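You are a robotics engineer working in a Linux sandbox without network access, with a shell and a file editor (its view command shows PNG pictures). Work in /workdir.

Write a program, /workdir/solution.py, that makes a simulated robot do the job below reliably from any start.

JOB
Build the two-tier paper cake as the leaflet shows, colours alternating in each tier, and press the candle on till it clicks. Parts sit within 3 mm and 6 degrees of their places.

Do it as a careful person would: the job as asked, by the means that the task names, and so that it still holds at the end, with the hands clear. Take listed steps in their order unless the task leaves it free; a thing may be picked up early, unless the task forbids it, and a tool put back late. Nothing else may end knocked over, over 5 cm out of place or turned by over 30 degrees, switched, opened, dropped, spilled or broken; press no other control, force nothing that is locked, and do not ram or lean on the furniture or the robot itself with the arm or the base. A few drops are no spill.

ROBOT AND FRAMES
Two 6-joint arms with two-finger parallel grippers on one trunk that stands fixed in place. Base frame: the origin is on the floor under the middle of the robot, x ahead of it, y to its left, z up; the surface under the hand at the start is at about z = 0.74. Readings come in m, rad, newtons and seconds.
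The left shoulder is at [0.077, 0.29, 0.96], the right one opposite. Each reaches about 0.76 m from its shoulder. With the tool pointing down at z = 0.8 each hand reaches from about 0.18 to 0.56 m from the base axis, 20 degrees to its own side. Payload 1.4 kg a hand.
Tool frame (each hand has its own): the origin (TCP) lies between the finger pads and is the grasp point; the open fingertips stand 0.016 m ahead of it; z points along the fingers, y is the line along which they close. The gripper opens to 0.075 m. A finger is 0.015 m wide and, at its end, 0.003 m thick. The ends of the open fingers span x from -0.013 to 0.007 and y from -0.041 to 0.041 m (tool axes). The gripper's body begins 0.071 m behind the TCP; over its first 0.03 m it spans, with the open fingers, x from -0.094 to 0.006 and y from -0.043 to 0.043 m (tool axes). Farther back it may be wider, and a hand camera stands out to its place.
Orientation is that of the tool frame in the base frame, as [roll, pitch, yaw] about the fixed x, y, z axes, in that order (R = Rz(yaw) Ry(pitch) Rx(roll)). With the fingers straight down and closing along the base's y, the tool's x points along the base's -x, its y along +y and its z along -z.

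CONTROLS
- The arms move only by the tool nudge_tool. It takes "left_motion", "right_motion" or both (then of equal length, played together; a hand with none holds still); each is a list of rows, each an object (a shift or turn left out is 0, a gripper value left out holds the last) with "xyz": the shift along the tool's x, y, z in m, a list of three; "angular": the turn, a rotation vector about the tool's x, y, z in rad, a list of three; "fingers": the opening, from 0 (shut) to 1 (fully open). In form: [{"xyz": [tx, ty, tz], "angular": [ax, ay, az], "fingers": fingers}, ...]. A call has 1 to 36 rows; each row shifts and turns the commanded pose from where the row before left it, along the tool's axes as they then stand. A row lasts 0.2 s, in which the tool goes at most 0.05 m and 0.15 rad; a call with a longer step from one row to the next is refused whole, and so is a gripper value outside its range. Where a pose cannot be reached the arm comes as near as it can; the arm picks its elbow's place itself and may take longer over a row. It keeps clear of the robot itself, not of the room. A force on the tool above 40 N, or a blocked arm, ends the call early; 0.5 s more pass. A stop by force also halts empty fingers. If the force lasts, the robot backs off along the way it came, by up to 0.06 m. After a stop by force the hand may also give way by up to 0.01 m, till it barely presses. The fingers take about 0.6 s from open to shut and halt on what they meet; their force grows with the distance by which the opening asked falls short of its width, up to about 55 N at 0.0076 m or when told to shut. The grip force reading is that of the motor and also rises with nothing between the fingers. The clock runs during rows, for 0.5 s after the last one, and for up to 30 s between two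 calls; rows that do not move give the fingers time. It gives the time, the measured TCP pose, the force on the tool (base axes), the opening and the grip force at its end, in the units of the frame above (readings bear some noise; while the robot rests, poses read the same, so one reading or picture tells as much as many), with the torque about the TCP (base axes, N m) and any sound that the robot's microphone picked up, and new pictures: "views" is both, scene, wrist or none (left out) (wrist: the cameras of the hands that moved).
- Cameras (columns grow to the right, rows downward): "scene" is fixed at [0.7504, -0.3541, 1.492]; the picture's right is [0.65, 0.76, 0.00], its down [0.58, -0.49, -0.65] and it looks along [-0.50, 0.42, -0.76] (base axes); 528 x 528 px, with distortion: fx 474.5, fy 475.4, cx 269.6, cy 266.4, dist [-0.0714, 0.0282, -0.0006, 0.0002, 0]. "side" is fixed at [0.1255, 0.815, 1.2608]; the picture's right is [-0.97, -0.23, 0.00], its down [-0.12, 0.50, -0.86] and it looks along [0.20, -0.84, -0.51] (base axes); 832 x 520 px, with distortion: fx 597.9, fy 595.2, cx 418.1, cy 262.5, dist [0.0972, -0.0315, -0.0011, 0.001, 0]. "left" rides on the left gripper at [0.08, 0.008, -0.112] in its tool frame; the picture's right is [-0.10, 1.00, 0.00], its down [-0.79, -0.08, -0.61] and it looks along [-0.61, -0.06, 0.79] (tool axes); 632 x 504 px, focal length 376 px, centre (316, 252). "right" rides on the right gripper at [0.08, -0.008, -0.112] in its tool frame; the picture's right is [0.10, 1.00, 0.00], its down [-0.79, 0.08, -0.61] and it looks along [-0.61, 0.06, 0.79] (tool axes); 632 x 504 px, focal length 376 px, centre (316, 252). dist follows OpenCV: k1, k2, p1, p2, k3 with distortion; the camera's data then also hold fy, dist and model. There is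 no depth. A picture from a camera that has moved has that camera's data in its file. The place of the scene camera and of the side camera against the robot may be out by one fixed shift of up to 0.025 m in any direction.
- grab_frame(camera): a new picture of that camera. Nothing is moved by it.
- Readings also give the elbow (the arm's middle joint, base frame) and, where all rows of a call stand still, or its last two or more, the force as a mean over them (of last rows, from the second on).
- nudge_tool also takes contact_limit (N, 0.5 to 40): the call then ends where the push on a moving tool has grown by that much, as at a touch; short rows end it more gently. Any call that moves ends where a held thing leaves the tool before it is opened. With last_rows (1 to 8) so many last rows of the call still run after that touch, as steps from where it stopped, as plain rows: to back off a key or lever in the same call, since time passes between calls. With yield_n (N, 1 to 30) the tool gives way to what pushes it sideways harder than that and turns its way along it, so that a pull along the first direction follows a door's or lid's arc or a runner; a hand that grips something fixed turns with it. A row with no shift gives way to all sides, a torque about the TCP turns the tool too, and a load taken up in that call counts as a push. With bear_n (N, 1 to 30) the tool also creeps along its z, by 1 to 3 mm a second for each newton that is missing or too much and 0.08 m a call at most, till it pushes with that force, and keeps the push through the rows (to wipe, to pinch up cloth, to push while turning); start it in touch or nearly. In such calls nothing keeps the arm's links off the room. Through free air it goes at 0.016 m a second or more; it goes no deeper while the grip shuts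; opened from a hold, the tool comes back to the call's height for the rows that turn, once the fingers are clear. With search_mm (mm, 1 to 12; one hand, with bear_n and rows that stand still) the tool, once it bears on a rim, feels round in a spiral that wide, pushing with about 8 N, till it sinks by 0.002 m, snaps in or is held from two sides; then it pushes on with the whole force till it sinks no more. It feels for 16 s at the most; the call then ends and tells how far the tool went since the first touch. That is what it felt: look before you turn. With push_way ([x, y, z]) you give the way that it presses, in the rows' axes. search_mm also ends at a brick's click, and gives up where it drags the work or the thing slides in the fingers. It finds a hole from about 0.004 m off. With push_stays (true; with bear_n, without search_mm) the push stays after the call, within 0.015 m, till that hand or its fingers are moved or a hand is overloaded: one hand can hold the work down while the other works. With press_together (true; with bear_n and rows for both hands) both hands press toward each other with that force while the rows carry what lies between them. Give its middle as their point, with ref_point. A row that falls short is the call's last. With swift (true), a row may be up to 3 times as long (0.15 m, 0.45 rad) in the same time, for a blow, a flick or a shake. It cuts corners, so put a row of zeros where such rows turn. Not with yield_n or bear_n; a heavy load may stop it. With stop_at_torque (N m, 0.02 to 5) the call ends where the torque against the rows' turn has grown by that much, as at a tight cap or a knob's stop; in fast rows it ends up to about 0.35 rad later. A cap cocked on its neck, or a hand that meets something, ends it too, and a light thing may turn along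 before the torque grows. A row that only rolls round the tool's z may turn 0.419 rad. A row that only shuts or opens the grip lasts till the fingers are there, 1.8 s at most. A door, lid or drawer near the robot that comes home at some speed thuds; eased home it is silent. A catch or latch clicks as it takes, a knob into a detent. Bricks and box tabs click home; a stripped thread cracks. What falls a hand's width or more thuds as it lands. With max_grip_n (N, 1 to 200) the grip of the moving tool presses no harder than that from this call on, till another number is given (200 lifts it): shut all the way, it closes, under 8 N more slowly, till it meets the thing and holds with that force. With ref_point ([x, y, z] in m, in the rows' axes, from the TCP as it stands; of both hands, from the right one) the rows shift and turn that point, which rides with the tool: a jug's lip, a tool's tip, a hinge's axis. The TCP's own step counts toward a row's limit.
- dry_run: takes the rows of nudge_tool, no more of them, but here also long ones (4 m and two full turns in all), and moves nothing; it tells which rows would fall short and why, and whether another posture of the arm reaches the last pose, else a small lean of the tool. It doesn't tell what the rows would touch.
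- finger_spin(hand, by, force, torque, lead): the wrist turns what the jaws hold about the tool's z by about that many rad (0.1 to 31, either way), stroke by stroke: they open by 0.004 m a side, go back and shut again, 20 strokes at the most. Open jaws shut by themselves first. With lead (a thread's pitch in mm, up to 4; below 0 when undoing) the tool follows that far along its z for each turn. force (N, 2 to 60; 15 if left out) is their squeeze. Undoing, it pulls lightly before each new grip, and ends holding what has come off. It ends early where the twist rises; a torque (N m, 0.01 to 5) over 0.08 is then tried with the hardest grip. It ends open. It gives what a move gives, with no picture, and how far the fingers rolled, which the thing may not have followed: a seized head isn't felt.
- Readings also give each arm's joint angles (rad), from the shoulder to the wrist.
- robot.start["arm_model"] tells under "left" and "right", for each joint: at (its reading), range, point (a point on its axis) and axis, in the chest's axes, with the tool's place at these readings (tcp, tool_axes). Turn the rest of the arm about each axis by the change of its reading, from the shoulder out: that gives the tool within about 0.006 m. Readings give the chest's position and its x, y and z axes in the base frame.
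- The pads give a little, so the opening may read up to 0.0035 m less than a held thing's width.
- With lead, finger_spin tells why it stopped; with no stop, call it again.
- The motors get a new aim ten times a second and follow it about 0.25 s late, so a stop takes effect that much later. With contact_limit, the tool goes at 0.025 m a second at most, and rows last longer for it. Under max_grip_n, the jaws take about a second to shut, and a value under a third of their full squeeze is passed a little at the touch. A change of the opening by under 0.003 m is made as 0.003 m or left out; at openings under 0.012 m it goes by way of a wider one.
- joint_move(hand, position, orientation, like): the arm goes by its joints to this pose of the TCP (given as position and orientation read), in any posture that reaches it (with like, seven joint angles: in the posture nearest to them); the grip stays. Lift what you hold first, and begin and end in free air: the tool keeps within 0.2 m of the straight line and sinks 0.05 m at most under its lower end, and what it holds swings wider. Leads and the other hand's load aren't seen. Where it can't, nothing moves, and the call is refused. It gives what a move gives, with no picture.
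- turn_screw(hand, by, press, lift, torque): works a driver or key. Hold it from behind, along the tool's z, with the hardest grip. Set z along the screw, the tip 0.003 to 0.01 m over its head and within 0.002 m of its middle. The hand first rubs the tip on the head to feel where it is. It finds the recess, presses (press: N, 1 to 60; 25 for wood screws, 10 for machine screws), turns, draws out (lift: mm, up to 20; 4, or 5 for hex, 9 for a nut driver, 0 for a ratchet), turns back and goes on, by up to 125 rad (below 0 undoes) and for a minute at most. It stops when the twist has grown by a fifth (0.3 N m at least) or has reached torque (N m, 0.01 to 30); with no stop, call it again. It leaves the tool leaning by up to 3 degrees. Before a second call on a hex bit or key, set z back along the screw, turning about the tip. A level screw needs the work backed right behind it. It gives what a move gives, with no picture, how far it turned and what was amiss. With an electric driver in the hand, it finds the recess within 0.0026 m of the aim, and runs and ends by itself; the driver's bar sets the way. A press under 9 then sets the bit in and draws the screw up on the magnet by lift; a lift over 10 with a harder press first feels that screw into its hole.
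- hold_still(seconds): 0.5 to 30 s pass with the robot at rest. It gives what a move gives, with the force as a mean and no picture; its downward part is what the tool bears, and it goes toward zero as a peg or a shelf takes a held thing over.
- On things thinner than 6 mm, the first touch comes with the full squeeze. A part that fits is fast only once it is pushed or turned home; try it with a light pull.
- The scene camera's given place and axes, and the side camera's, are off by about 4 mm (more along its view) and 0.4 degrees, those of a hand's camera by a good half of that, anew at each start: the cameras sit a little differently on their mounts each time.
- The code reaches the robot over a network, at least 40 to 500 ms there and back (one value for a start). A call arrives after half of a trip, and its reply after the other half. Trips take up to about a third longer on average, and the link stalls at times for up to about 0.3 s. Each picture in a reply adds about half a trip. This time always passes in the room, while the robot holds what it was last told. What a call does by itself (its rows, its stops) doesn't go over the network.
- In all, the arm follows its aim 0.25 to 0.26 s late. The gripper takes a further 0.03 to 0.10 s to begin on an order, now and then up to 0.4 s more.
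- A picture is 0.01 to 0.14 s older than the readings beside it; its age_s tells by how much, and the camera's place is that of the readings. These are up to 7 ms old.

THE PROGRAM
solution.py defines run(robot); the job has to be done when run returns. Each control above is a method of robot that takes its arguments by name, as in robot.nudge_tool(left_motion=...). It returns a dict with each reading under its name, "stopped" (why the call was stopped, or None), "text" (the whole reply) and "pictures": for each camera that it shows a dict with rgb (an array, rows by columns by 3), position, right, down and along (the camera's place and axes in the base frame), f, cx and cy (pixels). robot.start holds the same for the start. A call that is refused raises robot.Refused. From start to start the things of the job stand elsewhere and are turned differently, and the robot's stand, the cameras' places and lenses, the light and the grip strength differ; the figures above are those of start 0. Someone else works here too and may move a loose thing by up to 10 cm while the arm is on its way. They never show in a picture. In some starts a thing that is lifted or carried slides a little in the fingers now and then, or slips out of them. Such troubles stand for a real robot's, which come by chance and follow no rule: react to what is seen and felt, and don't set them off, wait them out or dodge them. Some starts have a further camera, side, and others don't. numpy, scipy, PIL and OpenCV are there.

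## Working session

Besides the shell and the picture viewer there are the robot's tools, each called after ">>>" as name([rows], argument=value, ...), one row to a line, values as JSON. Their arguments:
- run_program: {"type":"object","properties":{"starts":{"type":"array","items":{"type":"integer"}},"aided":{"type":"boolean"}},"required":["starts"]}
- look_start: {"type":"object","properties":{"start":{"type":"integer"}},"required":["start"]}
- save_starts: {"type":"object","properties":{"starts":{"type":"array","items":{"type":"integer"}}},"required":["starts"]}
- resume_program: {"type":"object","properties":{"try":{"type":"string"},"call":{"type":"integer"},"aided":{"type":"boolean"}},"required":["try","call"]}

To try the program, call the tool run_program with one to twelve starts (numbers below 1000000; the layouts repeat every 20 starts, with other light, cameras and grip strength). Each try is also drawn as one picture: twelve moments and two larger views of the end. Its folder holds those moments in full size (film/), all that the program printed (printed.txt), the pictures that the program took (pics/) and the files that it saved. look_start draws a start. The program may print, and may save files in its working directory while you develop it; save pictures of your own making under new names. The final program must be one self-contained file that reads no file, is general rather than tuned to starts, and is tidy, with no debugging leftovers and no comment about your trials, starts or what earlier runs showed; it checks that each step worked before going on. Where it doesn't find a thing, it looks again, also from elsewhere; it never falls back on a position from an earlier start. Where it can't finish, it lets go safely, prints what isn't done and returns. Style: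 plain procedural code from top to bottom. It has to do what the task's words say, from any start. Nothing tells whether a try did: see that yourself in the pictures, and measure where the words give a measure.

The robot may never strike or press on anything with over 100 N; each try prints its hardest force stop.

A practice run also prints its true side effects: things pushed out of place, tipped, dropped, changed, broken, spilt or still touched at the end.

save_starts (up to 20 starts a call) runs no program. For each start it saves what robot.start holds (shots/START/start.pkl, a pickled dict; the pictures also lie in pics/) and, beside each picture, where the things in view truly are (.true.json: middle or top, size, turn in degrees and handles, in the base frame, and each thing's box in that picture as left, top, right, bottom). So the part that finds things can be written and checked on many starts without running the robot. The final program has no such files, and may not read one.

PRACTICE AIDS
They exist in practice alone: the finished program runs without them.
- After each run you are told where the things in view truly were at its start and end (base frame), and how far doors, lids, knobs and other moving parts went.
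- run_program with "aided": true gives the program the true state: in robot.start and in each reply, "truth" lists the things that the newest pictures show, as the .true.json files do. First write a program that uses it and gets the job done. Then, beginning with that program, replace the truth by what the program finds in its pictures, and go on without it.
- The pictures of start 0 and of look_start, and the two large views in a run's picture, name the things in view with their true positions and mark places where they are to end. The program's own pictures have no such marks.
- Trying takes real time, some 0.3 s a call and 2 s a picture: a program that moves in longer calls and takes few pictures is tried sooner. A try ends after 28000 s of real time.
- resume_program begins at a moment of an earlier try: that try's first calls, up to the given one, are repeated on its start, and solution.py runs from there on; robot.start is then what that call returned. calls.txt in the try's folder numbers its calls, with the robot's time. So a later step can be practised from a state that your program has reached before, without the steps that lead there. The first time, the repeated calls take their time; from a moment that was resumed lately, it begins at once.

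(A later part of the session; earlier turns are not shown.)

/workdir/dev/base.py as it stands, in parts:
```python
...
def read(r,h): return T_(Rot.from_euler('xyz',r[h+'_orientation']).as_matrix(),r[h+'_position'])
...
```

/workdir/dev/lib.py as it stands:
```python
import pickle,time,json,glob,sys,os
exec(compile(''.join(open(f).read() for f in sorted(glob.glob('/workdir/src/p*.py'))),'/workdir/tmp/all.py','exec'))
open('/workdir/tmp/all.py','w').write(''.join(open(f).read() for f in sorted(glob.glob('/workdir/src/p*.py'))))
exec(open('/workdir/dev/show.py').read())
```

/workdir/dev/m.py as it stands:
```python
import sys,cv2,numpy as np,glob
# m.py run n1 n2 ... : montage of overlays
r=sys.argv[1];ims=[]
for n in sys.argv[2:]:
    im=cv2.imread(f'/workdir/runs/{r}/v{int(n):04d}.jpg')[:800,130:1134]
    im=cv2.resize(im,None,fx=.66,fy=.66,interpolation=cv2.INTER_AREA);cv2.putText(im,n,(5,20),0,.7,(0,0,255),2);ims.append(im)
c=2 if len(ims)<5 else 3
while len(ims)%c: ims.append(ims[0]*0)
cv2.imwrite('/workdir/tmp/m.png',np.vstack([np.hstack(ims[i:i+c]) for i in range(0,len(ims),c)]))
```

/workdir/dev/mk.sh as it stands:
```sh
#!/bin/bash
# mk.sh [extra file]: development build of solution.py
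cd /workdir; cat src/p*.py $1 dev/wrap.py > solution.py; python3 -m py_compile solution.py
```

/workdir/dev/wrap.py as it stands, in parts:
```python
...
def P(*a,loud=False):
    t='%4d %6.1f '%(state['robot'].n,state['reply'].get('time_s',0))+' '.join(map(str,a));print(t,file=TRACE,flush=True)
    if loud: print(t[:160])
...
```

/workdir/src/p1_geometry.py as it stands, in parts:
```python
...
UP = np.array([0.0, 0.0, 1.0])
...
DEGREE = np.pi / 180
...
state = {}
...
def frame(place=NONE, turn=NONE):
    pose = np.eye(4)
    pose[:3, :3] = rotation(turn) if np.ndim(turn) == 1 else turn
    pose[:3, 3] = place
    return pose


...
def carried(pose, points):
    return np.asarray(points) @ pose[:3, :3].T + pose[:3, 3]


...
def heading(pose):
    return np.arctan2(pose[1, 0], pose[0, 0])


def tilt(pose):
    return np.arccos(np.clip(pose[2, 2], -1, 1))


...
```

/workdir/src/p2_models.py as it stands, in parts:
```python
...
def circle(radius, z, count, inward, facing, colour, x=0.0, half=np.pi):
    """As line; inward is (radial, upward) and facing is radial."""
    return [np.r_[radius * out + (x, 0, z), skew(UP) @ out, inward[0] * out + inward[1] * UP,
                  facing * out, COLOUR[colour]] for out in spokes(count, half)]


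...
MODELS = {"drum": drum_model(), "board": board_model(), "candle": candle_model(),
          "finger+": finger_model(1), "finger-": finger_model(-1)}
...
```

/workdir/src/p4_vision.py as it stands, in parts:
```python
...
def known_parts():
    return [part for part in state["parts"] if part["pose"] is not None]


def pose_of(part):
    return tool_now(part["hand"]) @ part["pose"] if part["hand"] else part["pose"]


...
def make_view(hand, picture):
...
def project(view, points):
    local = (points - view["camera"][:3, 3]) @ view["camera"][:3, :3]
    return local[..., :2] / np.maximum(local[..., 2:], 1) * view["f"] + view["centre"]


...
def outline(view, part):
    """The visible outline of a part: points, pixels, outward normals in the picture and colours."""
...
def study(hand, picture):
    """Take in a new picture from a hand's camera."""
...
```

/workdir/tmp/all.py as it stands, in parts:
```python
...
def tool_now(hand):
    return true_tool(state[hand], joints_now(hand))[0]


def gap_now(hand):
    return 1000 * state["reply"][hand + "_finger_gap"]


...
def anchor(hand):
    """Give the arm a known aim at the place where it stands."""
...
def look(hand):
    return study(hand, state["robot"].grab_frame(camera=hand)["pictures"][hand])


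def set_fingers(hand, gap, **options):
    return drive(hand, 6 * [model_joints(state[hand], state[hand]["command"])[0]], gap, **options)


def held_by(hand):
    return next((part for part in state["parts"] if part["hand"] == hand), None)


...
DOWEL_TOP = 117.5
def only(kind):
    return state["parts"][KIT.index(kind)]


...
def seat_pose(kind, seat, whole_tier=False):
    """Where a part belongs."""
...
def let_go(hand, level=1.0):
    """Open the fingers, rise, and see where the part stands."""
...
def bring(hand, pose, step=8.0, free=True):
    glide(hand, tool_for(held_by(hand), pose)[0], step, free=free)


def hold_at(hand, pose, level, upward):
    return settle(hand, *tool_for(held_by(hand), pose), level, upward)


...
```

View /workdir/tmp/m1.png

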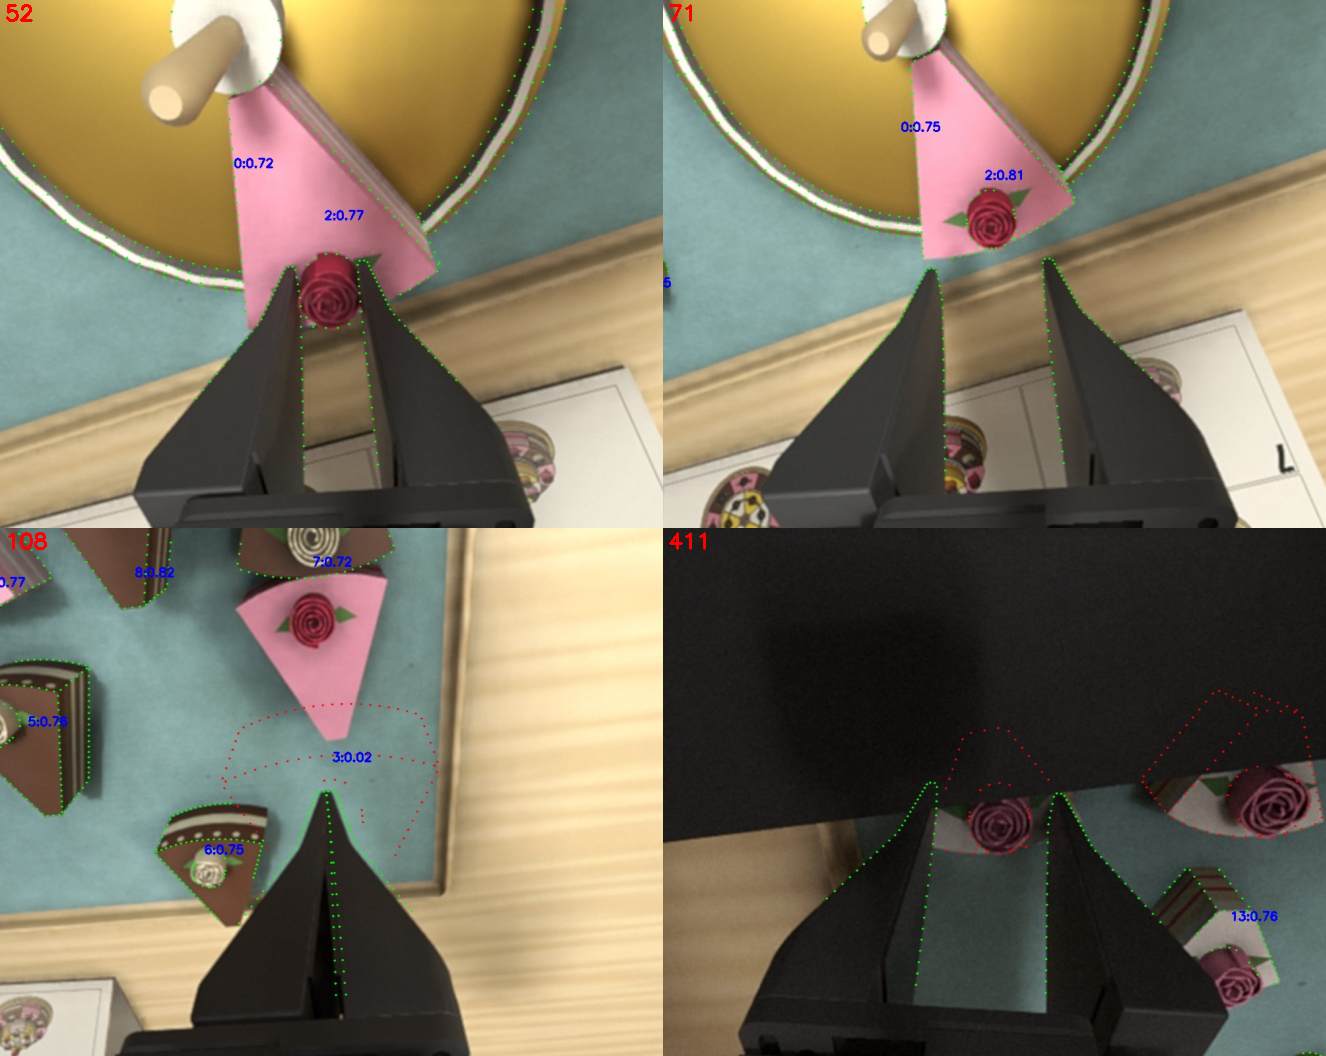

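View /workdir/tmp/m.png

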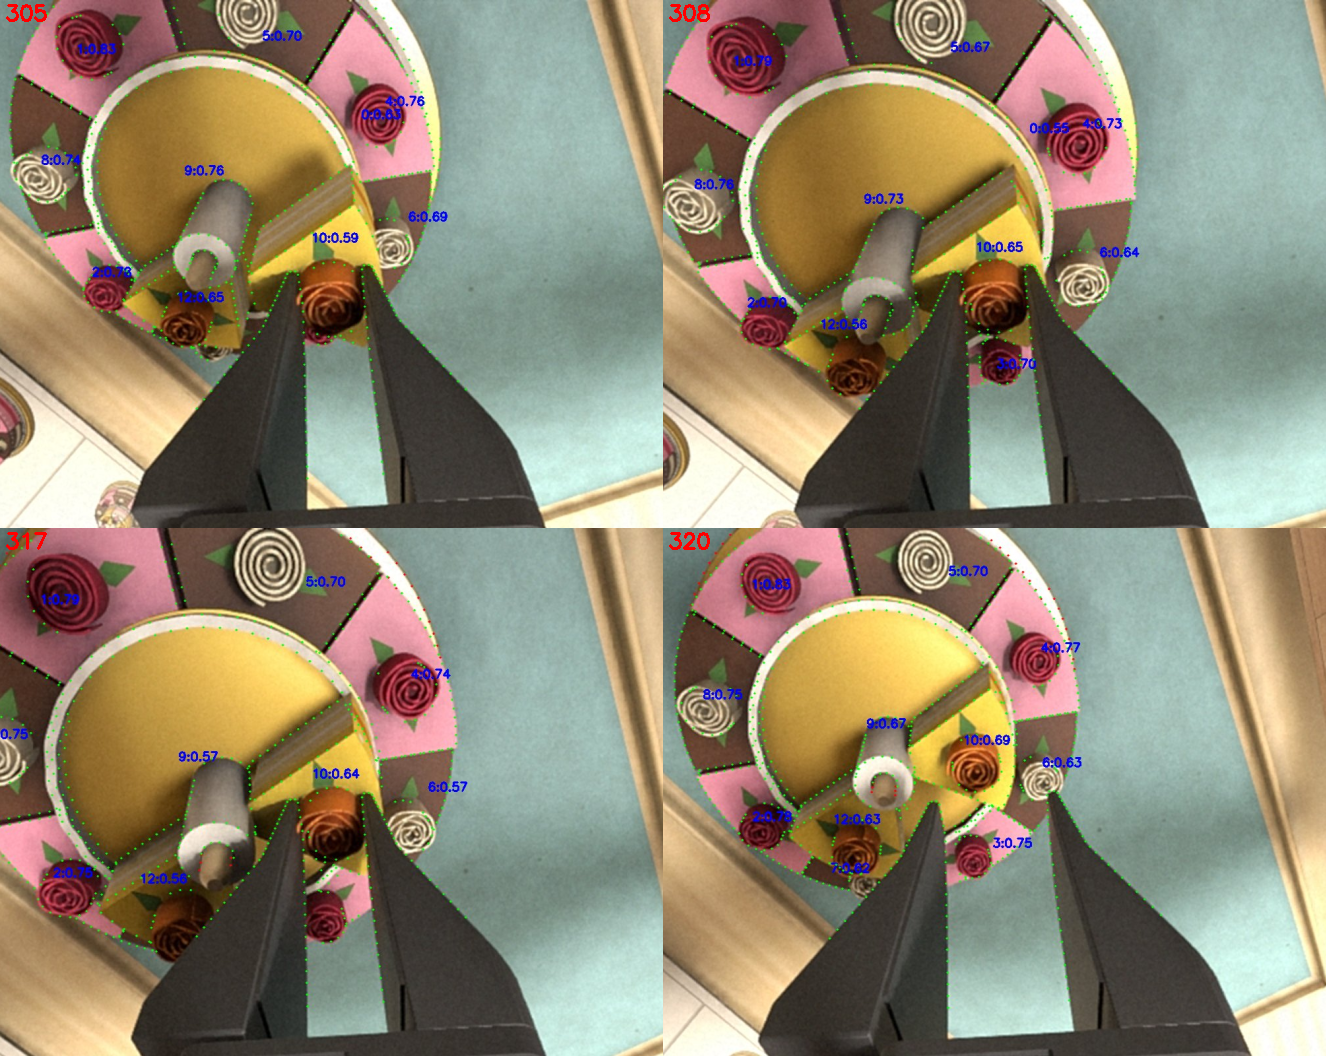

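```bash
cd /workdir; cat > dev/t_truth.py <<'E'
# t_truth.py run a b parts... : estimate (after each look) against the truth, relative to the drum
exec(open('/workdir/dev/lib.py').read())
r=sys.argv[1];a,b=map(int,sys.argv[2:4]);ids=list(map(int,sys.argv[4:]))
L=pickle.load(open(f'/workdir/runs/{r}/log.pkl','rb'));S=pickle.load(open(f'/workdir/runs/{r}/states.pkl','rb'))
CEN={'pink':(48.6,0,26.7),'brown':(48.6,0,26.7),'yellow':(31.8,0,22.7),'white':(31.8,0,22.7),'board':(0,0,25.3),'drum':(0,0,59),'candle':(0,0,33)}
for n in sorted(k for k in S if isinstance(k,int) and a<=k<=b):
    state.clear();state.update(pickle.loads(S[n]));rep=L[n][2];hand=L[n][1]['camera'];pic=rep['pictures'][hand]
    study(hand,{**pic,'rgb':cv2.imdecode(pic['rgb'],1)})
    T=rep['truth'];D=[t for t in L[0][2]['truth']+T if 'drum' in t['name']][-1];out=''
    off=np.array(D['centre'])*1e3-carried(state['parts'][0]['pose'],CEN['drum'])
    for i in ids:
        p=state['parts'][i];P_=pose_of(p);c=carried(P_,CEN[p['kind']])+off
        C=[t for t in T if p['kind'] in t['name']]
        if not C: continue
        t=min(C,key=lambda t:norm(np.array(t['centre'])*1e3-c))
        out+=' | %d%s m%.2f err %s yaw %.0f/%.0f tilt %.1f/%d z %.0f'%(i,'H' if p['hand'] else ' ',p['match'] or 0,(c-np.array(t['centre'])*1e3).round(1),heading(P_)/DEGREE,t['yaw'],tilt(P_)/DEGREE,t['tilt'],t['centre'][2]*1e3)
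    print(n,out)
E
export OMP_NUM_THREADS=1; python3 dev/t_truth.py 009_start4 36 90 2; python3 dev/t_truth.py 009_start10 292 350 10 12 9
```

```text
39  | 2H m0.79 err [-2.3  2.2  3.5] yaw -3/-4 tilt 2.5/1 z 845
41  | 2H m0.79 err [-3.   2.4  3.8] yaw -2/-3 tilt 0.2/3 z 825
44  | 2H m0.78 err [-2.2  1.9  3.7] yaw -2/-3 tilt 0.8/4 z 792
52  | 2H m0.77 err [-1.9  2.3  3.2] yaw -2/-3 tilt 0.4/3 z 785
54  | 2H m0.78 err [-3.   1.5  3.6] yaw -2/-3 tilt 0.3/4 z 787
59  | 2H m0.78 err [-2.6  2.2  3.3] yaw -2/-3 tilt 0.3/3 z 785
61  | 2H m0.79 err [-2.8  2.2  3.9] yaw -2/-3 tilt 0.4/4 z 788
68  | 2H m0.77 err [-2.7  1.5  3.1] yaw -2/-3 tilt 0.2/3 z 785
71  | 2  m0.81 err [-1.3  1.9  2.3] yaw -2/-3 tilt 2.3/0 z 784
74  | 2  m0.00 err [-1.3  1.8  2.4] yaw -2/-3 tilt 2.3/0 z 784
76  | 2  m0.00 err [-1.3  1.8  2.4] yaw -2/-3 tilt 2.3/0 z 784
78  | 2  m0.00 err [-1.3  1.8  2.4] yaw -2/-3 tilt 2.3/0 z 784
83  | 2  m0.79 err [-0.8  1.6  0.9] yaw -2/-3 tilt 0.5/0 z 784
85  | 2  m0.78 err [-0.7  1.6  0.5] yaw -2/-3 tilt 0.3/0 z 784
88  | 2  m0.70 err [-0.6  1.7  0.3] yaw -2/-3 tilt 0.3/0 z 784
292  | 10  m0.68 err [-2.2  1.  -1.5] yaw -12/-11 tilt 1.3/0 z 768 | 12  m0.00 err [ 1.   0.1 -1. ] yaw 27/28 tilt 1.5/0 z 824 | 9  m0.00 err [0.7 1.  0.2] yaw -150/118 tilt 0.1/0 z 823
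294  | 10  m0.67 err [-2.2  0.8 -1.7] yaw -12/-11 tilt 1.2/0 z 768 | 12  m0.00 err [ 1.   0.1 -1. ] yaw 27/28 tilt 1.5/0 z 824 | 9  m0.00 err [0.7 1.  0.2] yaw -150/118 tilt 0.1/0 z 823
303  | 10H m0.59 err [ 1.6  2.1 -1.6] yaw 151/151 tilt 0.8/1 z 886 | 12  m0.63 err [-1.3 -0.8  1.7] yaw 27/28 tilt 5.9/0 z 824 | 9  m0.76 err [0.6 0.9 0.1] yaw -150/118 tilt 0.1/0 z 823
305  | 10H m0.59 err [ 1.4  1.5 -1.2] yaw 151/152 tilt 0.2/0 z 862 | 12  m0.65 err [-1.5 -0.8  1.7] yaw 28/28 tilt 5.5/0 z 824 | 9  m0.76 err [0.6 0.9 0.1] yaw -150/118 tilt 0.1/0 z 823
308  | 10H m0.65 err [ 2.   1.9 -2.2] yaw 148/152 tilt 10.4/0 z 834 | 12  m0.56 err [-1.4 -0.7  1.4] yaw 28/28 tilt 4.8/0 z 824 | 9  m0.73 err [0.5 0.9 0. ] yaw -150/118 tilt 0.1/0 z 823
317  | 10H m0.64 err [ 1.4  2.3 -3.7] yaw 151/155 tilt 0.7/10 z 827 | 12  m0.56 err [-4.5 -3.6  4.8] yaw 29/30 tilt 4.7/1 z 824 | 9  m0.57 err [-0.4  0.9  0.1] yaw -150/120 tilt 0.1/1 z 823
320  | 10  m0.69 err [ 1.2  1.9 -3.3] yaw 153/155 tilt 3.4/8 z 827 | 12  m0.63 err [-3.3 -2.1  4.6] yaw 29/29 tilt 5.0/0 z 824 | 9  m0.67 err [-0.4  0.9  0.1] yaw -150/120 tilt 0.1/0 z 823
324  | 10  m0.00 err [ 1.3  2.  -3.3] yaw 153/155 tilt 3.4/8 z 827 | 12  m0.00 err [-3.2 -2.1  4.6] yaw 29/29 tilt 4.9/0 z 824 | 9  m0.72 err [-0.3  0.9  0.1] yaw -150/120 tilt 0.1/0 z 823
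326  | 10  m0.00 err [ 1.3  2.  -3.4] yaw 153/155 tilt 3.4/8 z 827 | 12  m0.00 err [-3.2 -2.1  4.6] yaw 29/29 tilt 4.9/0 z 824 | 9  m0.00 err [-0.3  0.9  0.1] yaw -150/120 tilt 0.1/0 z 823
328  | 10  m0.00 err [ 1.3  2.  -3.4] yaw 153/155 tilt 3.4/8 z 827 | 12  m0.00 err [-3.2 -2.1  4.6] yaw 29/29 tilt 4.9/0 z 824 | 9  m0.00 err [-0.3  0.9  0.1] yaw -150/120 tilt 0.1/0 z 823
333  | 10  m0.80 err [ 1.1  1.6 -2.8] yaw 154/155 tilt 3.6/8 z 827 | 12  m0.82 err [ 0.8  0.8 -1.9] yaw 29/29 tilt 1.9/0 z 824 | 9  m0.70 err [-0.3  0.9  0.1] yaw -150/120 tilt 0.2/0 z 823
335  | 10  m0.78 err [ 1.2  1.6 -2.7] yaw 153/155 tilt 3.6/8 z 827 | 12  m0.80 err [ 1.   0.9 -2.2] yaw 29/29 tilt 1.8/0 z 824 | 9  m0.63 err [-0.3  0.9  0.1] yaw -150/120 tilt 0.1/0 z 823
339  | 10  m0.79 err [ 1.2  1.5 -2.6] yaw 154/155 tilt 3.6/8 z 827 | 12  m0.77 err [ 1.1  1.  -2.4] yaw 29/29 tilt 1.9/0 z 824 | 9  m0.63 err [-0.2  0.9  0. ] yaw -150/120 tilt 0.2/0 z 823
347  | 10  m0.73 err [ 0.6  1.3 -0.8] yaw 154/154 tilt 4.7/1 z 824 | 12  m0.75 err [ 1.8  0.8 -2.8] yaw 26/27 tilt 2.8/1 z 824 | 9  m0.64 err [-0.1  0.6 -0. ] yaw -150/117 tilt 0.6/1 z 823
350  | 10  m0.79 err [ 0.3  0.6 -0.7] yaw 154/154 tilt 4.7/0 z 824 | 12  m0.81 err [ 1.5  1.  -2.8] yaw 26/27 tilt 2.6/0 z 824 | 9  m0.65 err [ 0.8  0.7 -0.1] yaw -150/117 tilt 0.5/0 z 823
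```

```bash
cd /workdir; export OMP_NUM_THREADS=1; python3 dev/t_truth.py 009_start4 28 38 2;  awk '$1>=27 && $1<=39' runs/009_start4/trace.txt | cut -c1-150; cat > dev/t_held.py <<'E'
# true centre of the held part in the tool frame (by the estimated tool), with true tilt
exec(open('/workdir/dev/lib.py').read())
CEN={'pink':(48.6,0,26.7),'brown':(48.6,0,26.7),'yellow':(31.8,0,22.7),'white':(31.8,0,22.7),'board':(0,0,25.3),'drum':(0,0,59),'candle':(0,0,33)}
r=sys.argv[1];L=pickle.load(open(f'/workdir/runs/{r}/log.pkl','rb'));S=pickle.load(open(f'/workdir/runs/{r}/states.pkl','rb'));last=None;line=''
for n in sorted(k for k in S if isinstance(k,int) and k>0):
    state.clear();state.update(pickle.loads(S[n]));rep=L[n][2];hand=L[n][1]['camera'];p=held_by(hand)
    if not p: continue
    i=[q is p for q in state['parts']].index(True);pic=rep['pictures'][hand];before=p['pose']
    study(hand,{**pic,'rgb':cv2.imdecode(pic['rgb'],1)})
    T=rep['truth'];D=[t for t in L[0][2]['truth']+T if 'drum' in t['name']][-1]
    off=np.array(D['centre'])*1e3-carried(state['parts'][0]['pose'],CEN['drum']);c=carried(pose_of(p),CEN[p['kind']])+off
    C=[t for t in T if p['kind'] in t['name']]
    if not C: continue
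    t=min(C,key=lambda t:norm(np.array(t['centre'])*1e3-c));R=tool_now(hand)[:3,:3]
    if i!=last: print(line);line='%2d n%d prior err %s:'%(i,n,(R.T@(carried(tool_now(hand)@before,CEN[p['kind']])+off-np.array(t['centre'])*1e3)).round(1))
    last=i;line+=' %s t%.0f/%d'%((R.T@(c-np.array(t['centre'])*1e3)).round(0).astype(int),tilt(pose_of(p))/DEGREE,t['tilt'])
print(line)
E
python3 dev/t_held.py 009_start4 | cut -c1-170 > tmp/a.txt & python3 dev/t_held.py 009_start10 | cut -c1-170; wait; cat tmp/a.txt
```

```text
29  | 2  m0.78 err [-3.8  1.8  0.1] yaw -2/-4 tilt 0.4/0 z 772
31  | 2  m0.81 err [-3.9  1.9  0.2] yaw -2/-4 tilt 0.7/0 z 772
33  | 2  m0.76 err [-3.9  1.8  0.2] yaw -2/-4 tilt 0.9/0 z 772
  27   80.4 PLAN left pink#2 seat 0 lean 0 spin 345 cost 0.01 cpu 2.0
  28   89.0 travel left [443. 243. 853.] [ 1.9  0.6  0.4 -0.2 -0.3  0.1] q [ 0.13  0.67  1.44  1.01  1.55 -0.16]
  29   89.0 look left 0:0.78 2:0.78 6:0.75 
  30   91.8 glide z821 [ 0.7  0.9  1.1  0.2 -0.5  0.2] F [-0.8, -0.1, 0.2] gap 34.0
  31   91.8 look left 0:0.79 2:0.81 6:0.69 
  32   94.2 glide z803 [ 0.3  1.   1.4 -0.1 -0.2  0.2] F [-0.5, 0.9, 0.2] gap 34.0
  33   94.2 look left 0:0.80 2:0.76 6:0.63 
  35   97.4 settle True 2 [-0.6  0.8  0.5  0.1 -0.   0. ]
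  37  102.3 glide z824 [-0.7  0.1 -3.4 -0.   0.   0. ] F [1.3, -0.5, -1.0] gap 18.7
  37  102.3 PICK True gap 18.7 12.6
  38  106.1 travel left [420.  76. 876.] [-0.9 -0.8  1.3  0.   0.1 -0.1] q [0.52 0.78 1.14 1.2  1.55 0.22]
  39  106.1 look left 0:0.77 2:0.79 9:0.83 16:0.75 held [ 68.6 -18.8  54.6] [ -23.3 -177.9   -4.3]Traceback (most recent call last):
  File "/workdir/dev/t_held.py", line 9, in <module>
    study(hand,{**pic,'rgb':cv2.imdecode(pic['rgb'],1)})
    ~~~~~^^^^^^^^^^^^^^^^^^^^^^^^^^^^^^^^^^^^^^^^^^^^^^^
  File "/workdir/tmp/all.py", line 781, in study
    fit_outlines(view, fingers + parts)
    ~~~~~~~~~~~~^^^^^^^^^^^^^^^^^^^^^^^
  File "/workdir/tmp/all.py", line 599, in fit_outlines
    points, pixels, normals, colours = outline(view, part)
                                       ~~~~~~~^^^^^^^^^^^^
  File "/workdir/tmp/all.py", line 561, in outline
    edges.append(line(radius * out + (x, 0, low), radius * out + (x, 0, high), count, -out, NONE, colour))
                 ~~~~^^^^^^^^^^^^^^^^^^^^^^^^^^^^^^^^^^^^^^^^^^^^^^^^^^^^^^^^^^^^^^^^^^^^^^^^^^^^^^^^^^^^
TypeError: 'str' object is not callable
Traceback (most recent call last):
  File "/workdir/dev/t_held.py", line 9, in <module>
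    study(hand,{**pic,'rgb':cv2.imdecode(pic['rgb'],1)})
    ~~~~~^^^^^^^^^^^^^^^^^^^^^^^^^^^^^^^^^^^^^^^^^^^^^^^
  File "/workdir/tmp/all.py", line 781, in study
    fit_outlines(view, fingers + parts)
    ~~~~~~~~~~~~^^^^^^^^^^^^^^^^^^^^^^^
  File "/workdir/tmp/all.py", line 599, in fit_outlines
    points, pixels, normals, colours = outline(view, part)
                                       ~~~~~~~^^^^^^^^^^^^
  File "/workdir/tmp/all.py", line 561, in outline
    edges.append(line(radius * out + (x, 0, low), radius * out + (x, 0, high), count, -out, NONE, colour))
                 ~~~~^^^^^^^^^^^^^^^^^^^^^^^^^^^^^^^^^^^^^^^^^^^^^^^^^^^^^^^^^^^^^^^^^^^^^^^^^^^^^^^^^^^^
TypeError: 'str' object is not callable
```

```bash
cd /workdir; export OMP_NUM_THREADS=1; sed -i 's/\bline\b/txt/g' dev/t_held.py; python3 dev/t_held.py 009_start4 | cut -c1-150 > tmp/a.txt & python3 dev/t_held.py 009_start10 | cut -c1-150; wait; cat tmp/a.txt
```

```text
 2 n25 prior err [-0.7 -1.4  0.7]: [ 0 -1  0] t0/1 [ 0 -1 -1] t0/1 [ 1  0 -1] t0/1 [0 0 0] t0/1 [ 0 -1 -1] t0/1 [ 0  0 -1] t0/1
 1 n59 prior err [ 1.  -0.9  0.2]: [1 0 0] t1/1 [1 0 0] t0/0 [1 0 0] t0/0 [0 0 1] t0/0
 4 n82 prior err [-1.   1.4  1.2]: [-1  1  1] t1/1 [-1  1  1] t0/0 [0 1 1] t0/0 [-1  1  0] t0/0
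 3 n109 prior err [-1.6  0.3  0.6]: [-2 -1  1] t0/0 [-1  0  0] t0/0 [-2  0  0] t1/1 [-1  0  0] t0/0
 6 n136 prior err [-0.2  1.3  1.6]: [0 1 1] t0/0 [-1  1  1] t0/0 [0 1 1] t0/0 [0 1 1] t1/0
 8 n164 prior err [-0.3 -1.5  0.8]: [ 0 -1  1] t0/1 [0 0 1] t1/1 [0 0 0] t1/0 [ 0  0 -1] t4/1
 5 n189 prior err [ 0.7 -0.8  2. ]: [0 0 1] t2/4 [0 0 1] t0/4 [-1  1  1] t3/4 [-2  0  1] t0/1
 7 n218 prior err [-1.6  1.7  1.7]: [-2  1  1] t1/0 [-2  0  2] t0/1 [-2  0  1] t0/1 [-1  0  0] t1/1
 9 n247 prior err [ 0.1 -0.1  0.5]: [0 0 1] t1/1 [ 0 -1  1] t0/0 [-1  0  1] t0/0 [0 0 0] t0/0
12 n272 prior err [-1.8  0.6  1.4]: [-2  1  4] t8/1 [-2  0  4] t0/9 [-2  1  4] t0/9 [-1  1  4] t0/9
10 n303 prior err [-1.9 -0.3  1.6]: [-3  0  2] t1/1 [-2 -1  1] t0/0 [-3 -1  2] t10/0 [-3 -1  3] t1/10
11 n333 prior err [ 0.5 -0.2  1. ]: [1 0 0] t8/0 [1 0 1] t0/7 [1 0 1] t1/7 [1 0 0] t0/8
15 n378 prior err [-2.1 -0.1  1.9]: [-5 -1  4] t5/1 [-5 -1  5] t0/6 [-5  0  4] t0/6 [-3 -2  5] t9/6
14 n412 prior err [-0.6  0.7  1.4]: [0 1 2] t0/0 [0 1 2] t0/1 [0 0 1] t0/1 [-2  1  4] t5/0
13 n434 prior err [-1.1 -0.1  1.6]: [-1  0  1] t1/1 [-1  0  2] t0/0 [0 0 1] t1/1 [-1  0  1] t0/0

 2 n39 prior err [ 0.6  1.1 -0.4]: [ 3  1 -3] t3/1 [ 4  2 -4] t0/3 [ 3  1 -4] t1/4 [ 2  2 -3] t0/3 [ 3  1 -4] t0/4 [ 3  1 -3] t0/3 [ 3  2 -4] t0/4 [ 3
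 1 n83 prior err [-0.8  0.   0.1]: [-1  1  0] t1/1 [0 1 0] t0/0 [-1  0  0] t0/0 [-1  1  0] t0/0
 3 n108 prior err [ -23.9    0.8 -103.5]: [ -23    2 -103] t1/0 [ 62  47 -44] t12/0 [ 53  39 -24] t0/0 [ 53  42 -14] t0/0
 4 n139 prior err [ 1.7  1.7 -1.5]: [2 1 1] t2/2 [2 0 1] t0/1 [2 0 0] t0/1 [1 0 1] t0/1
 6 n164 prior err [-0.5 -2.2  2. ]: [ 0 -2  2] t1/1 [ 0 -2  1] t0/0 [ 0 -1  1] t0/0 [-1 -1  1] t2/0
 7 n187 prior err [-1.2  0.9  1.2]: [-1  1  1] t1/1 [-2  1  2] t1/2 [-1  2  0] t2/2 [-1  2  0] t1/2
 5 n215 prior err [-0.5 -2.1  0.8]: [-1 -1  1] t1/1 [-1  0  1] t0/1 [-1 -1  1] t0/1 [-1 -1  2] t0/1
 8 n243 prior err [0.  0.5 1.6]: [ 1 -1  1] t1/0 [ 1 -1  2] t0/1 [ 0 -1  2] t1/1 [ 1 -1  1] t2/1
 9 n271 prior err [  1.6   0.4 -10.3]: [0 0 0] t1/1 [-1  1  1] t0/0 [-1  0  1] t1/0 [-1  1  1] t1/0 [-1  0  0] t0/0 [0 0 0] t1/1
10 n308 prior err [ 0.4  0.2 -2.9]: [ 3  1 -1] t3/1 [ 3  1 -2] t1/4 [ 3  1 -2] t0/4 [ 4  0 -4] t3/2 [ 4  0 -3] t0/4 [ 4  1 -3] t1/3 [ 4  1 -4] t1/2 [ 
12 n351 prior err [0.2 0.7 0.8]: [0 1 2] t1/1 [-1  0  3] t1/1 [-1  0  2] t0/1 [-1  0  2] t0/1
11 n378 prior err [ 0.4  0.5 -0.6]: [ 1  1 -1] t1/4 [-2  1  2] t6/5 [-2  0  2] t0/1 [-1  0  2] t0/1
13 n533 prior err [0.2 0.7 0.6]: [0 1 1] t1/1 [-1  1  2] t1/1 [-2  1  2] t0/1 [-1  0  2] t0/1
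```

```bash
cd /workdir; export OMP_NUM_THREADS=1; cat > dev/z.py <<'E'
# z.py run:n:part[:pre] ... zoom on a part with the outline before (pre) or after the look
exec(open('/workdir/dev/lib.py').read())
ims=[];C={}
for a in sys.argv[1:]:
    r,n,i,*pre=a.split(':');n=int(n);i=int(i)
    if r not in C: C[r]=pickle.load(open(f'/workdir/runs/{r}/log.pkl','rb')),pickle.load(open(f'/workdir/runs/{r}/states.pkl','rb'))
    L,S=C[r];state.clear();state.update(pickle.loads(S[n]));hand=L[n][1]['camera'];pic=L[n][2]['pictures'][hand];pic={**pic,'rgb':cv2.imdecode(pic['rgb'],1)}
    v=make_view(hand,pic) if pre else study(hand,pic)
    p=state['parts'][i];px=project(v,carried(pose_of(p),MODELS[p['kind']]['edges'][:,:3]));c=(px.max(0)+px.min(0))/2;h=max((px.max(0)-px.min(0)).max()/2+12,40);k=330/h
    M=np.array([[k,0,330-k*c[0]],[0,k,330-k*c[1]]]);im=cv2.warpAffine(np.ascontiguousarray(pic['rgb'][:,:,::-1]),M,(660,660),flags=cv2.INTER_CUBIC)
    im=(255*(im/255.)**.75).astype(np.uint8)
    for q in known_parts():
        if q['hand'] in(None,hand):
            _,px,_,col=outline(v,q)
            for u,cc in zip(px,col): cv2.circle(im,tuple(int(x) for x in np.rint((M@[*u,1])*16)),24,(0,255,0) if cc else (255,120,0),-1,cv2.LINE_AA,4)
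    cv2.putText(im,a+' %.2f'%(p['match'] or 0),(5,20),0,.6,(0,0,255),2);ims.append(im)
while len(ims)%2: ims.append(ims[0]*0)
cv2.imwrite('/workdir/tmp/m.png',np.vstack([np.hstack(ims[i:i+2]) for i in range(0,len(ims),2)]))
E
python3 dev/z.py 009_start4:39:2:pre 009_start10:305:10:pre 009_start10:272:12:pre 009_start10:378:15:pre
```

```text
(no output)
```

View /workdir/tmp/m.png

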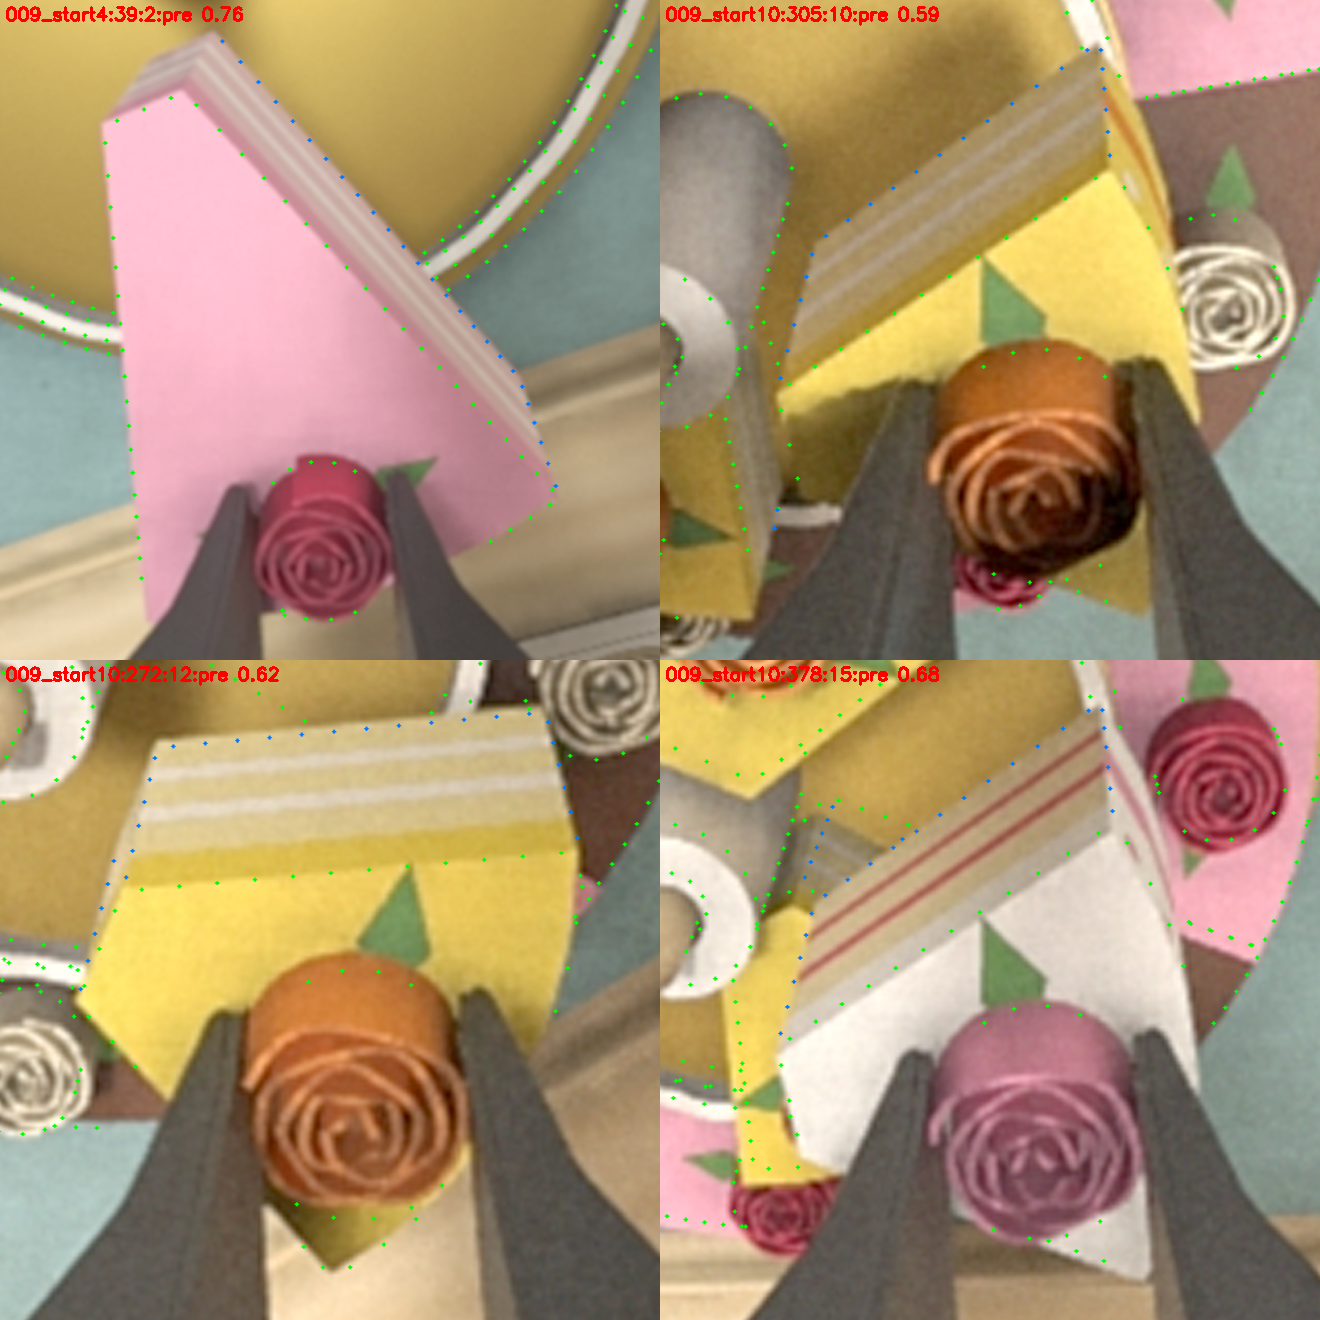

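```bash
cd /workdir; cat > dev/x2.py <<'E'
def run(robot):
    state.update(pickle.loads(pickle.load(open('/workdir/runs/009_start10/states.pkl','rb'))[484]));state['robot']=robot
    h='right';part=held_by(h);look(h)
    def rep(): P('z',(pose_of(part)[:3,3]-seat_pose('candle',0)[:3,3]).round(1),'tilt %.1f'%(tilt(pose_of(part))/DEGREE),gap_now(h),state['reply'][h+'_wrist_force'],loud=True)
    rep()
    set_fingers(h,0,max_grip_n=200);rep();look(h);rep()
    for f in (8,14,22,30):
        down=tool_now(h)[:3,:3].T@-UP
        r=state['reply']=robot.nudge_tool(right_motion=10*[{}],bear_n=f,push_way=down.tolist())
        print([l for l in r['text'].split('\n') if not l.startswith(('left','right','chest','time'))]);rep();look(h);rep()
        if 'click' in r['text']: break
    anchor(h);rep();look(h)
    let_go(h);rep()
E
dev/mk.sh dev/x2.py; python3 dev/m.py 009_start10 463 471 482 484
```

```text
(no output)
```

View /workdir/tmp/m.png

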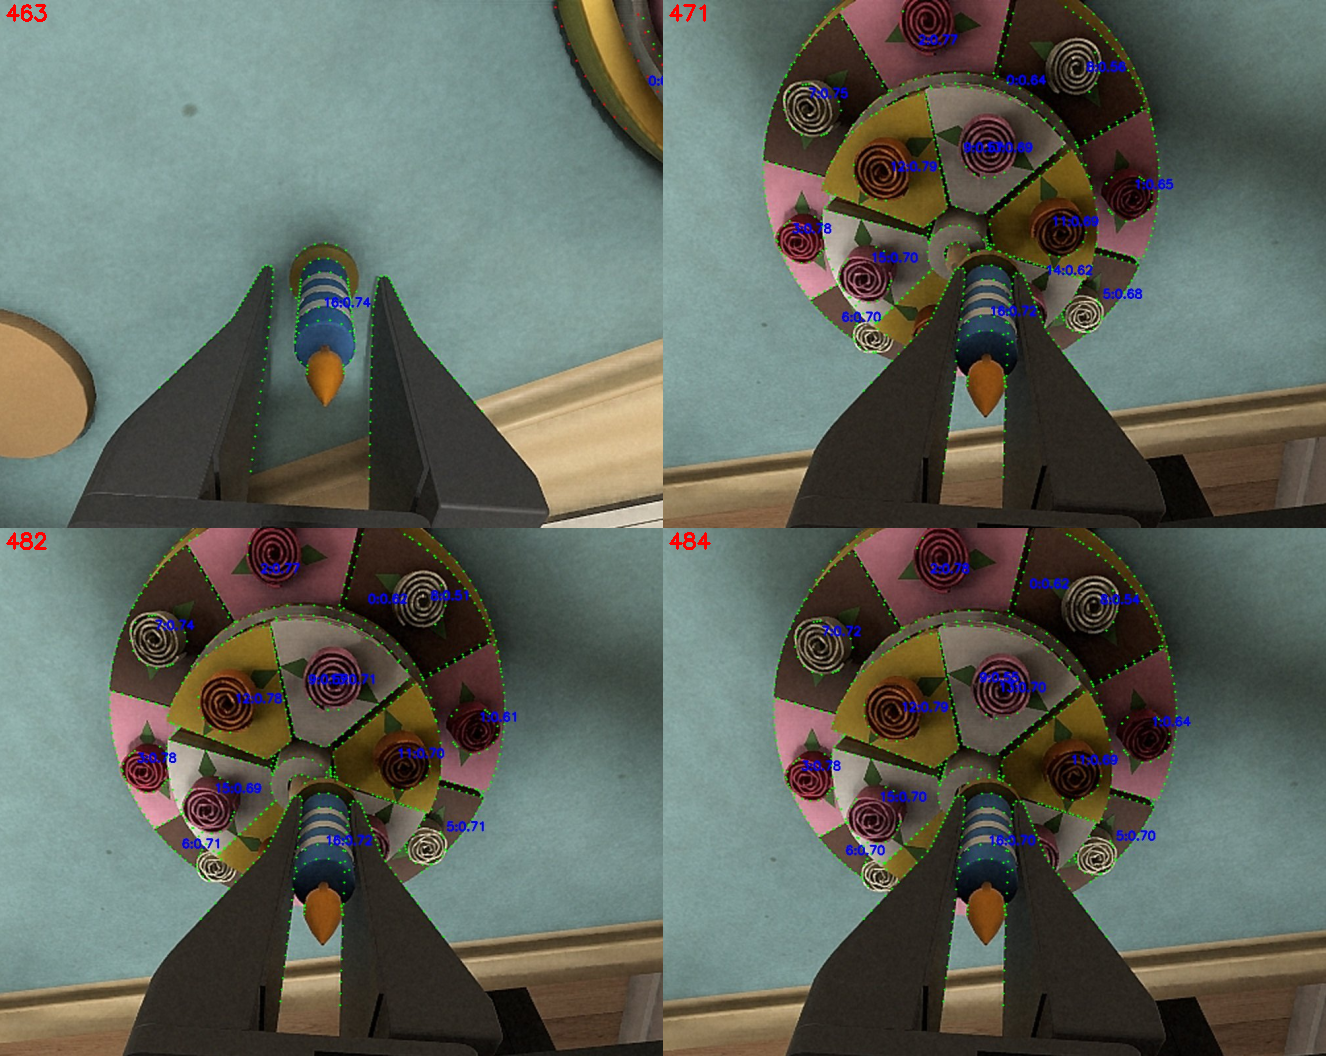

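>>> resume_program(try="009_start10", call=484, aided=true)

```text
start 10: the program ran to its end; ended at 1008 s after 16 calls; force stops 0; side effects: none; picture: runs/010_start10/film.png
truly, at the start (base frame, m): gold cake drum middle [0.385, 0.097, 0.804], turned -90.0 degrees; large pink cake wedge middle [0.265, 0.265, 0.772], turned 0.0 degrees; large brown cake wedge middle [0.269, 0.345, 0.772], turned 180.0 degrees; large pink cake wedge middle [0.364, 0.345, 0.772], turned 0.0 degrees; large brown cake wedge middle [0.266, 0.425, 0.772], turned 0.0 degrees; large pink cake wedge middle [0.367, 0.425, 0.772], turned 180.0 degrees; large brown cake wedge middle [0.367, 0.265, 0.772], turned 180.0 degrees; large pink cake wedge middle [0.461, 0.264, 0.772], turned 0.0 degrees; large brown cake wedge middle [0.465, 0.344, 0.772], turned 180.0 degrees; small tier board middle [0.432, -0.203, 0.778], turned -90.0 degrees; small yellow cake wedge middle [0.261, -0.075, 0.768], turned 9.0 degrees; small white cake wedge middle [0.261, -0.155, 0.768], turned -7.0 degrees; small yellow cake wedge middle [0.331, -0.075, 0.768], turned -11.0 degrees; small white cake wedge middle [0.261, -0.235, 0.768], turned 6.0 degrees; small yellow cake wedge middle [0.331, -0.236, 0.768], turned 12.0 degrees; small white cake wedge middle [0.331, -0.155, 0.768], turned -4.0 degrees
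truly, at the end (base frame, m): gold cake drum middle [0.386, 0.098, 0.804], turned -90.0 degrees; large pink cake wedge middle [0.387, 0.147, 0.784], turned 88.0 degrees; large brown cake wedge middle [0.422, 0.132, 0.784], turned 44.0 degrees; large pink cake wedge middle [0.385, 0.048, 0.784], turned -92.0 degrees; large brown cake wedge middle [0.421, 0.061, 0.784], turned -46.0 degrees; large pink cake wedge middle [0.336, 0.101, 0.784], turned 178.0 degrees; large brown cake wedge middle [0.348, 0.064, 0.784], turned -137.0 degrees; large pink cake wedge middle [0.436, 0.097, 0.784], turned 0.0 degrees; large brown cake wedge middle [0.352, 0.134, 0.784], turned 133.0 degrees; small tier board middle [0.386, 0.098, 0.823], turned 117.0 degrees; small yellow cake wedge middle [0.413, 0.115, 0.824], turned 30.0 degrees; small white cake wedge middle [0.382, 0.129, 0.824], turned 95.0 degrees; small yellow cake wedge middle [0.357, 0.112, 0.824], turned 155.0 degrees; small white cake wedge middle [0.36, 0.081, 0.824], turned -145.0 degrees; small yellow cake wedge middle [0.387, 0.067, 0.824], turned -86.0 degrees; small white cake wedge middle [0.415, 0.084, 0.824], turned -28.0 degrees
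   1  981.5 z [ 1.5  1.4 14.3] tilt 0.6 14.5 [1.2, 0.6, 2.6]
   2  984.7 z [ 1.8  1.5 14.4] tilt 0.7 13.799999999999999 [0.5, 3.0, 2.0]
   3  984.7 z [ 1.8  1.6 14.6] tilt 0.7 13.799999999999999 [0.5, 3.0, 2.0]
[]
   4  988.1 z [ 2.8  2.1 13.3] tilt 1.3 13.799999999999999 [0.1, 2.3, 7.2]
   5  988.1 z [ 2.9  2.  14.2] tilt 1.3 13.799999999999999 [0.1, 2.3, 7.2]
[]
   6  992.0 z [ 5.   3.2 13. ] tilt 2.7 13.799999999999999 [-2.4, 0.4, 13.1]
   7  992.0 z [ 5.4  3.  14.3] tilt 2.9 13.799999999999999 [-2.4, 0.4, 13.1]
[]
   8  995.5 z [ 7.8  3.2 12.6] tilt 4.7 13.799999999999999 [-4.4, -2.2, 18.8]
   9  995.5 z [ 7.6  2.5 14.4] tilt 4.8 13.799999999999999 [-4.4, -2.2, 18.8]
[]
  10  999.0 z [18.3  2.5  8.7] tilt 8.3 13.799999999999999 [-7.0, -6.2, 24.8]
  11  999.0 z [18.3 -3.5  8.5] tilt 13.2 13.799999999999999 [-7.0, -6.2, 24.8]
  12 1001.2 z [24.4 -0.7  2.7] tilt 14.3 13.799999999999999 [1.4, 3.4, 0.0]
  16 1007.7 z [20.9  4.8  4. ] tilt 10.0 28.7 [-0.2, -1.9, -0.7]
calls 16 cpu 6
```

```bash
cd /workdir; cat > dev/x2.py <<'E'
def run(robot):
    state.update(pickle.loads(pickle.load(open('/workdir/runs/009_start10/states.pkl','rb'))[484]));state['robot']=robot
    h='right';part=held_by(h);look(h)
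    def rep(t=''): P(t,'z',(pose_of(part)[:3,3]-seat_pose('candle',0)[:3,3]).round(1),'tilt %.1f'%(tilt(pose_of(part))/DEGREE),'%.1f'%gap_now(h),state['reply'][h+'_wrist_force'],loud=True)
    rep()
    def goal(z): return frame(carried(only('drum')['pose'],DOWEL_TOP*UP)+z*UP,heading(pose_of(part))*UP)
    for i in range(3):
        z=(pose_of(part)[2,3]-goal(0)[2,3]);hold_at(h,goal(z-1.5),0.4,3);rep('centre')
        z=(pose_of(part)[2,3]-goal(0)[2,3]);bring(h,goal(z-4),1.5,False);rep('down')
    look(h);rep()
    set_fingers(h,0,max_grip_n=200);rep()
    for f in (6,10,14,18,22,26,30):
        down=tool_now(h)[:3,:3].T@-UP
        r=state['reply']=robot.nudge_tool(right_motion=8*[{}],bear_n=f,push_way=down.tolist())
        print([l for l in r['text'].split('\n') if not l.startswith(('left','right','chest','time'))]);rep(f)
        if 'click' in r['text']: break
    look(h);rep()
    anchor(h);rep();look(h)
    let_go(h);rep()
E
dev/mk.sh dev/x2.py
```

```text
(no output)
```

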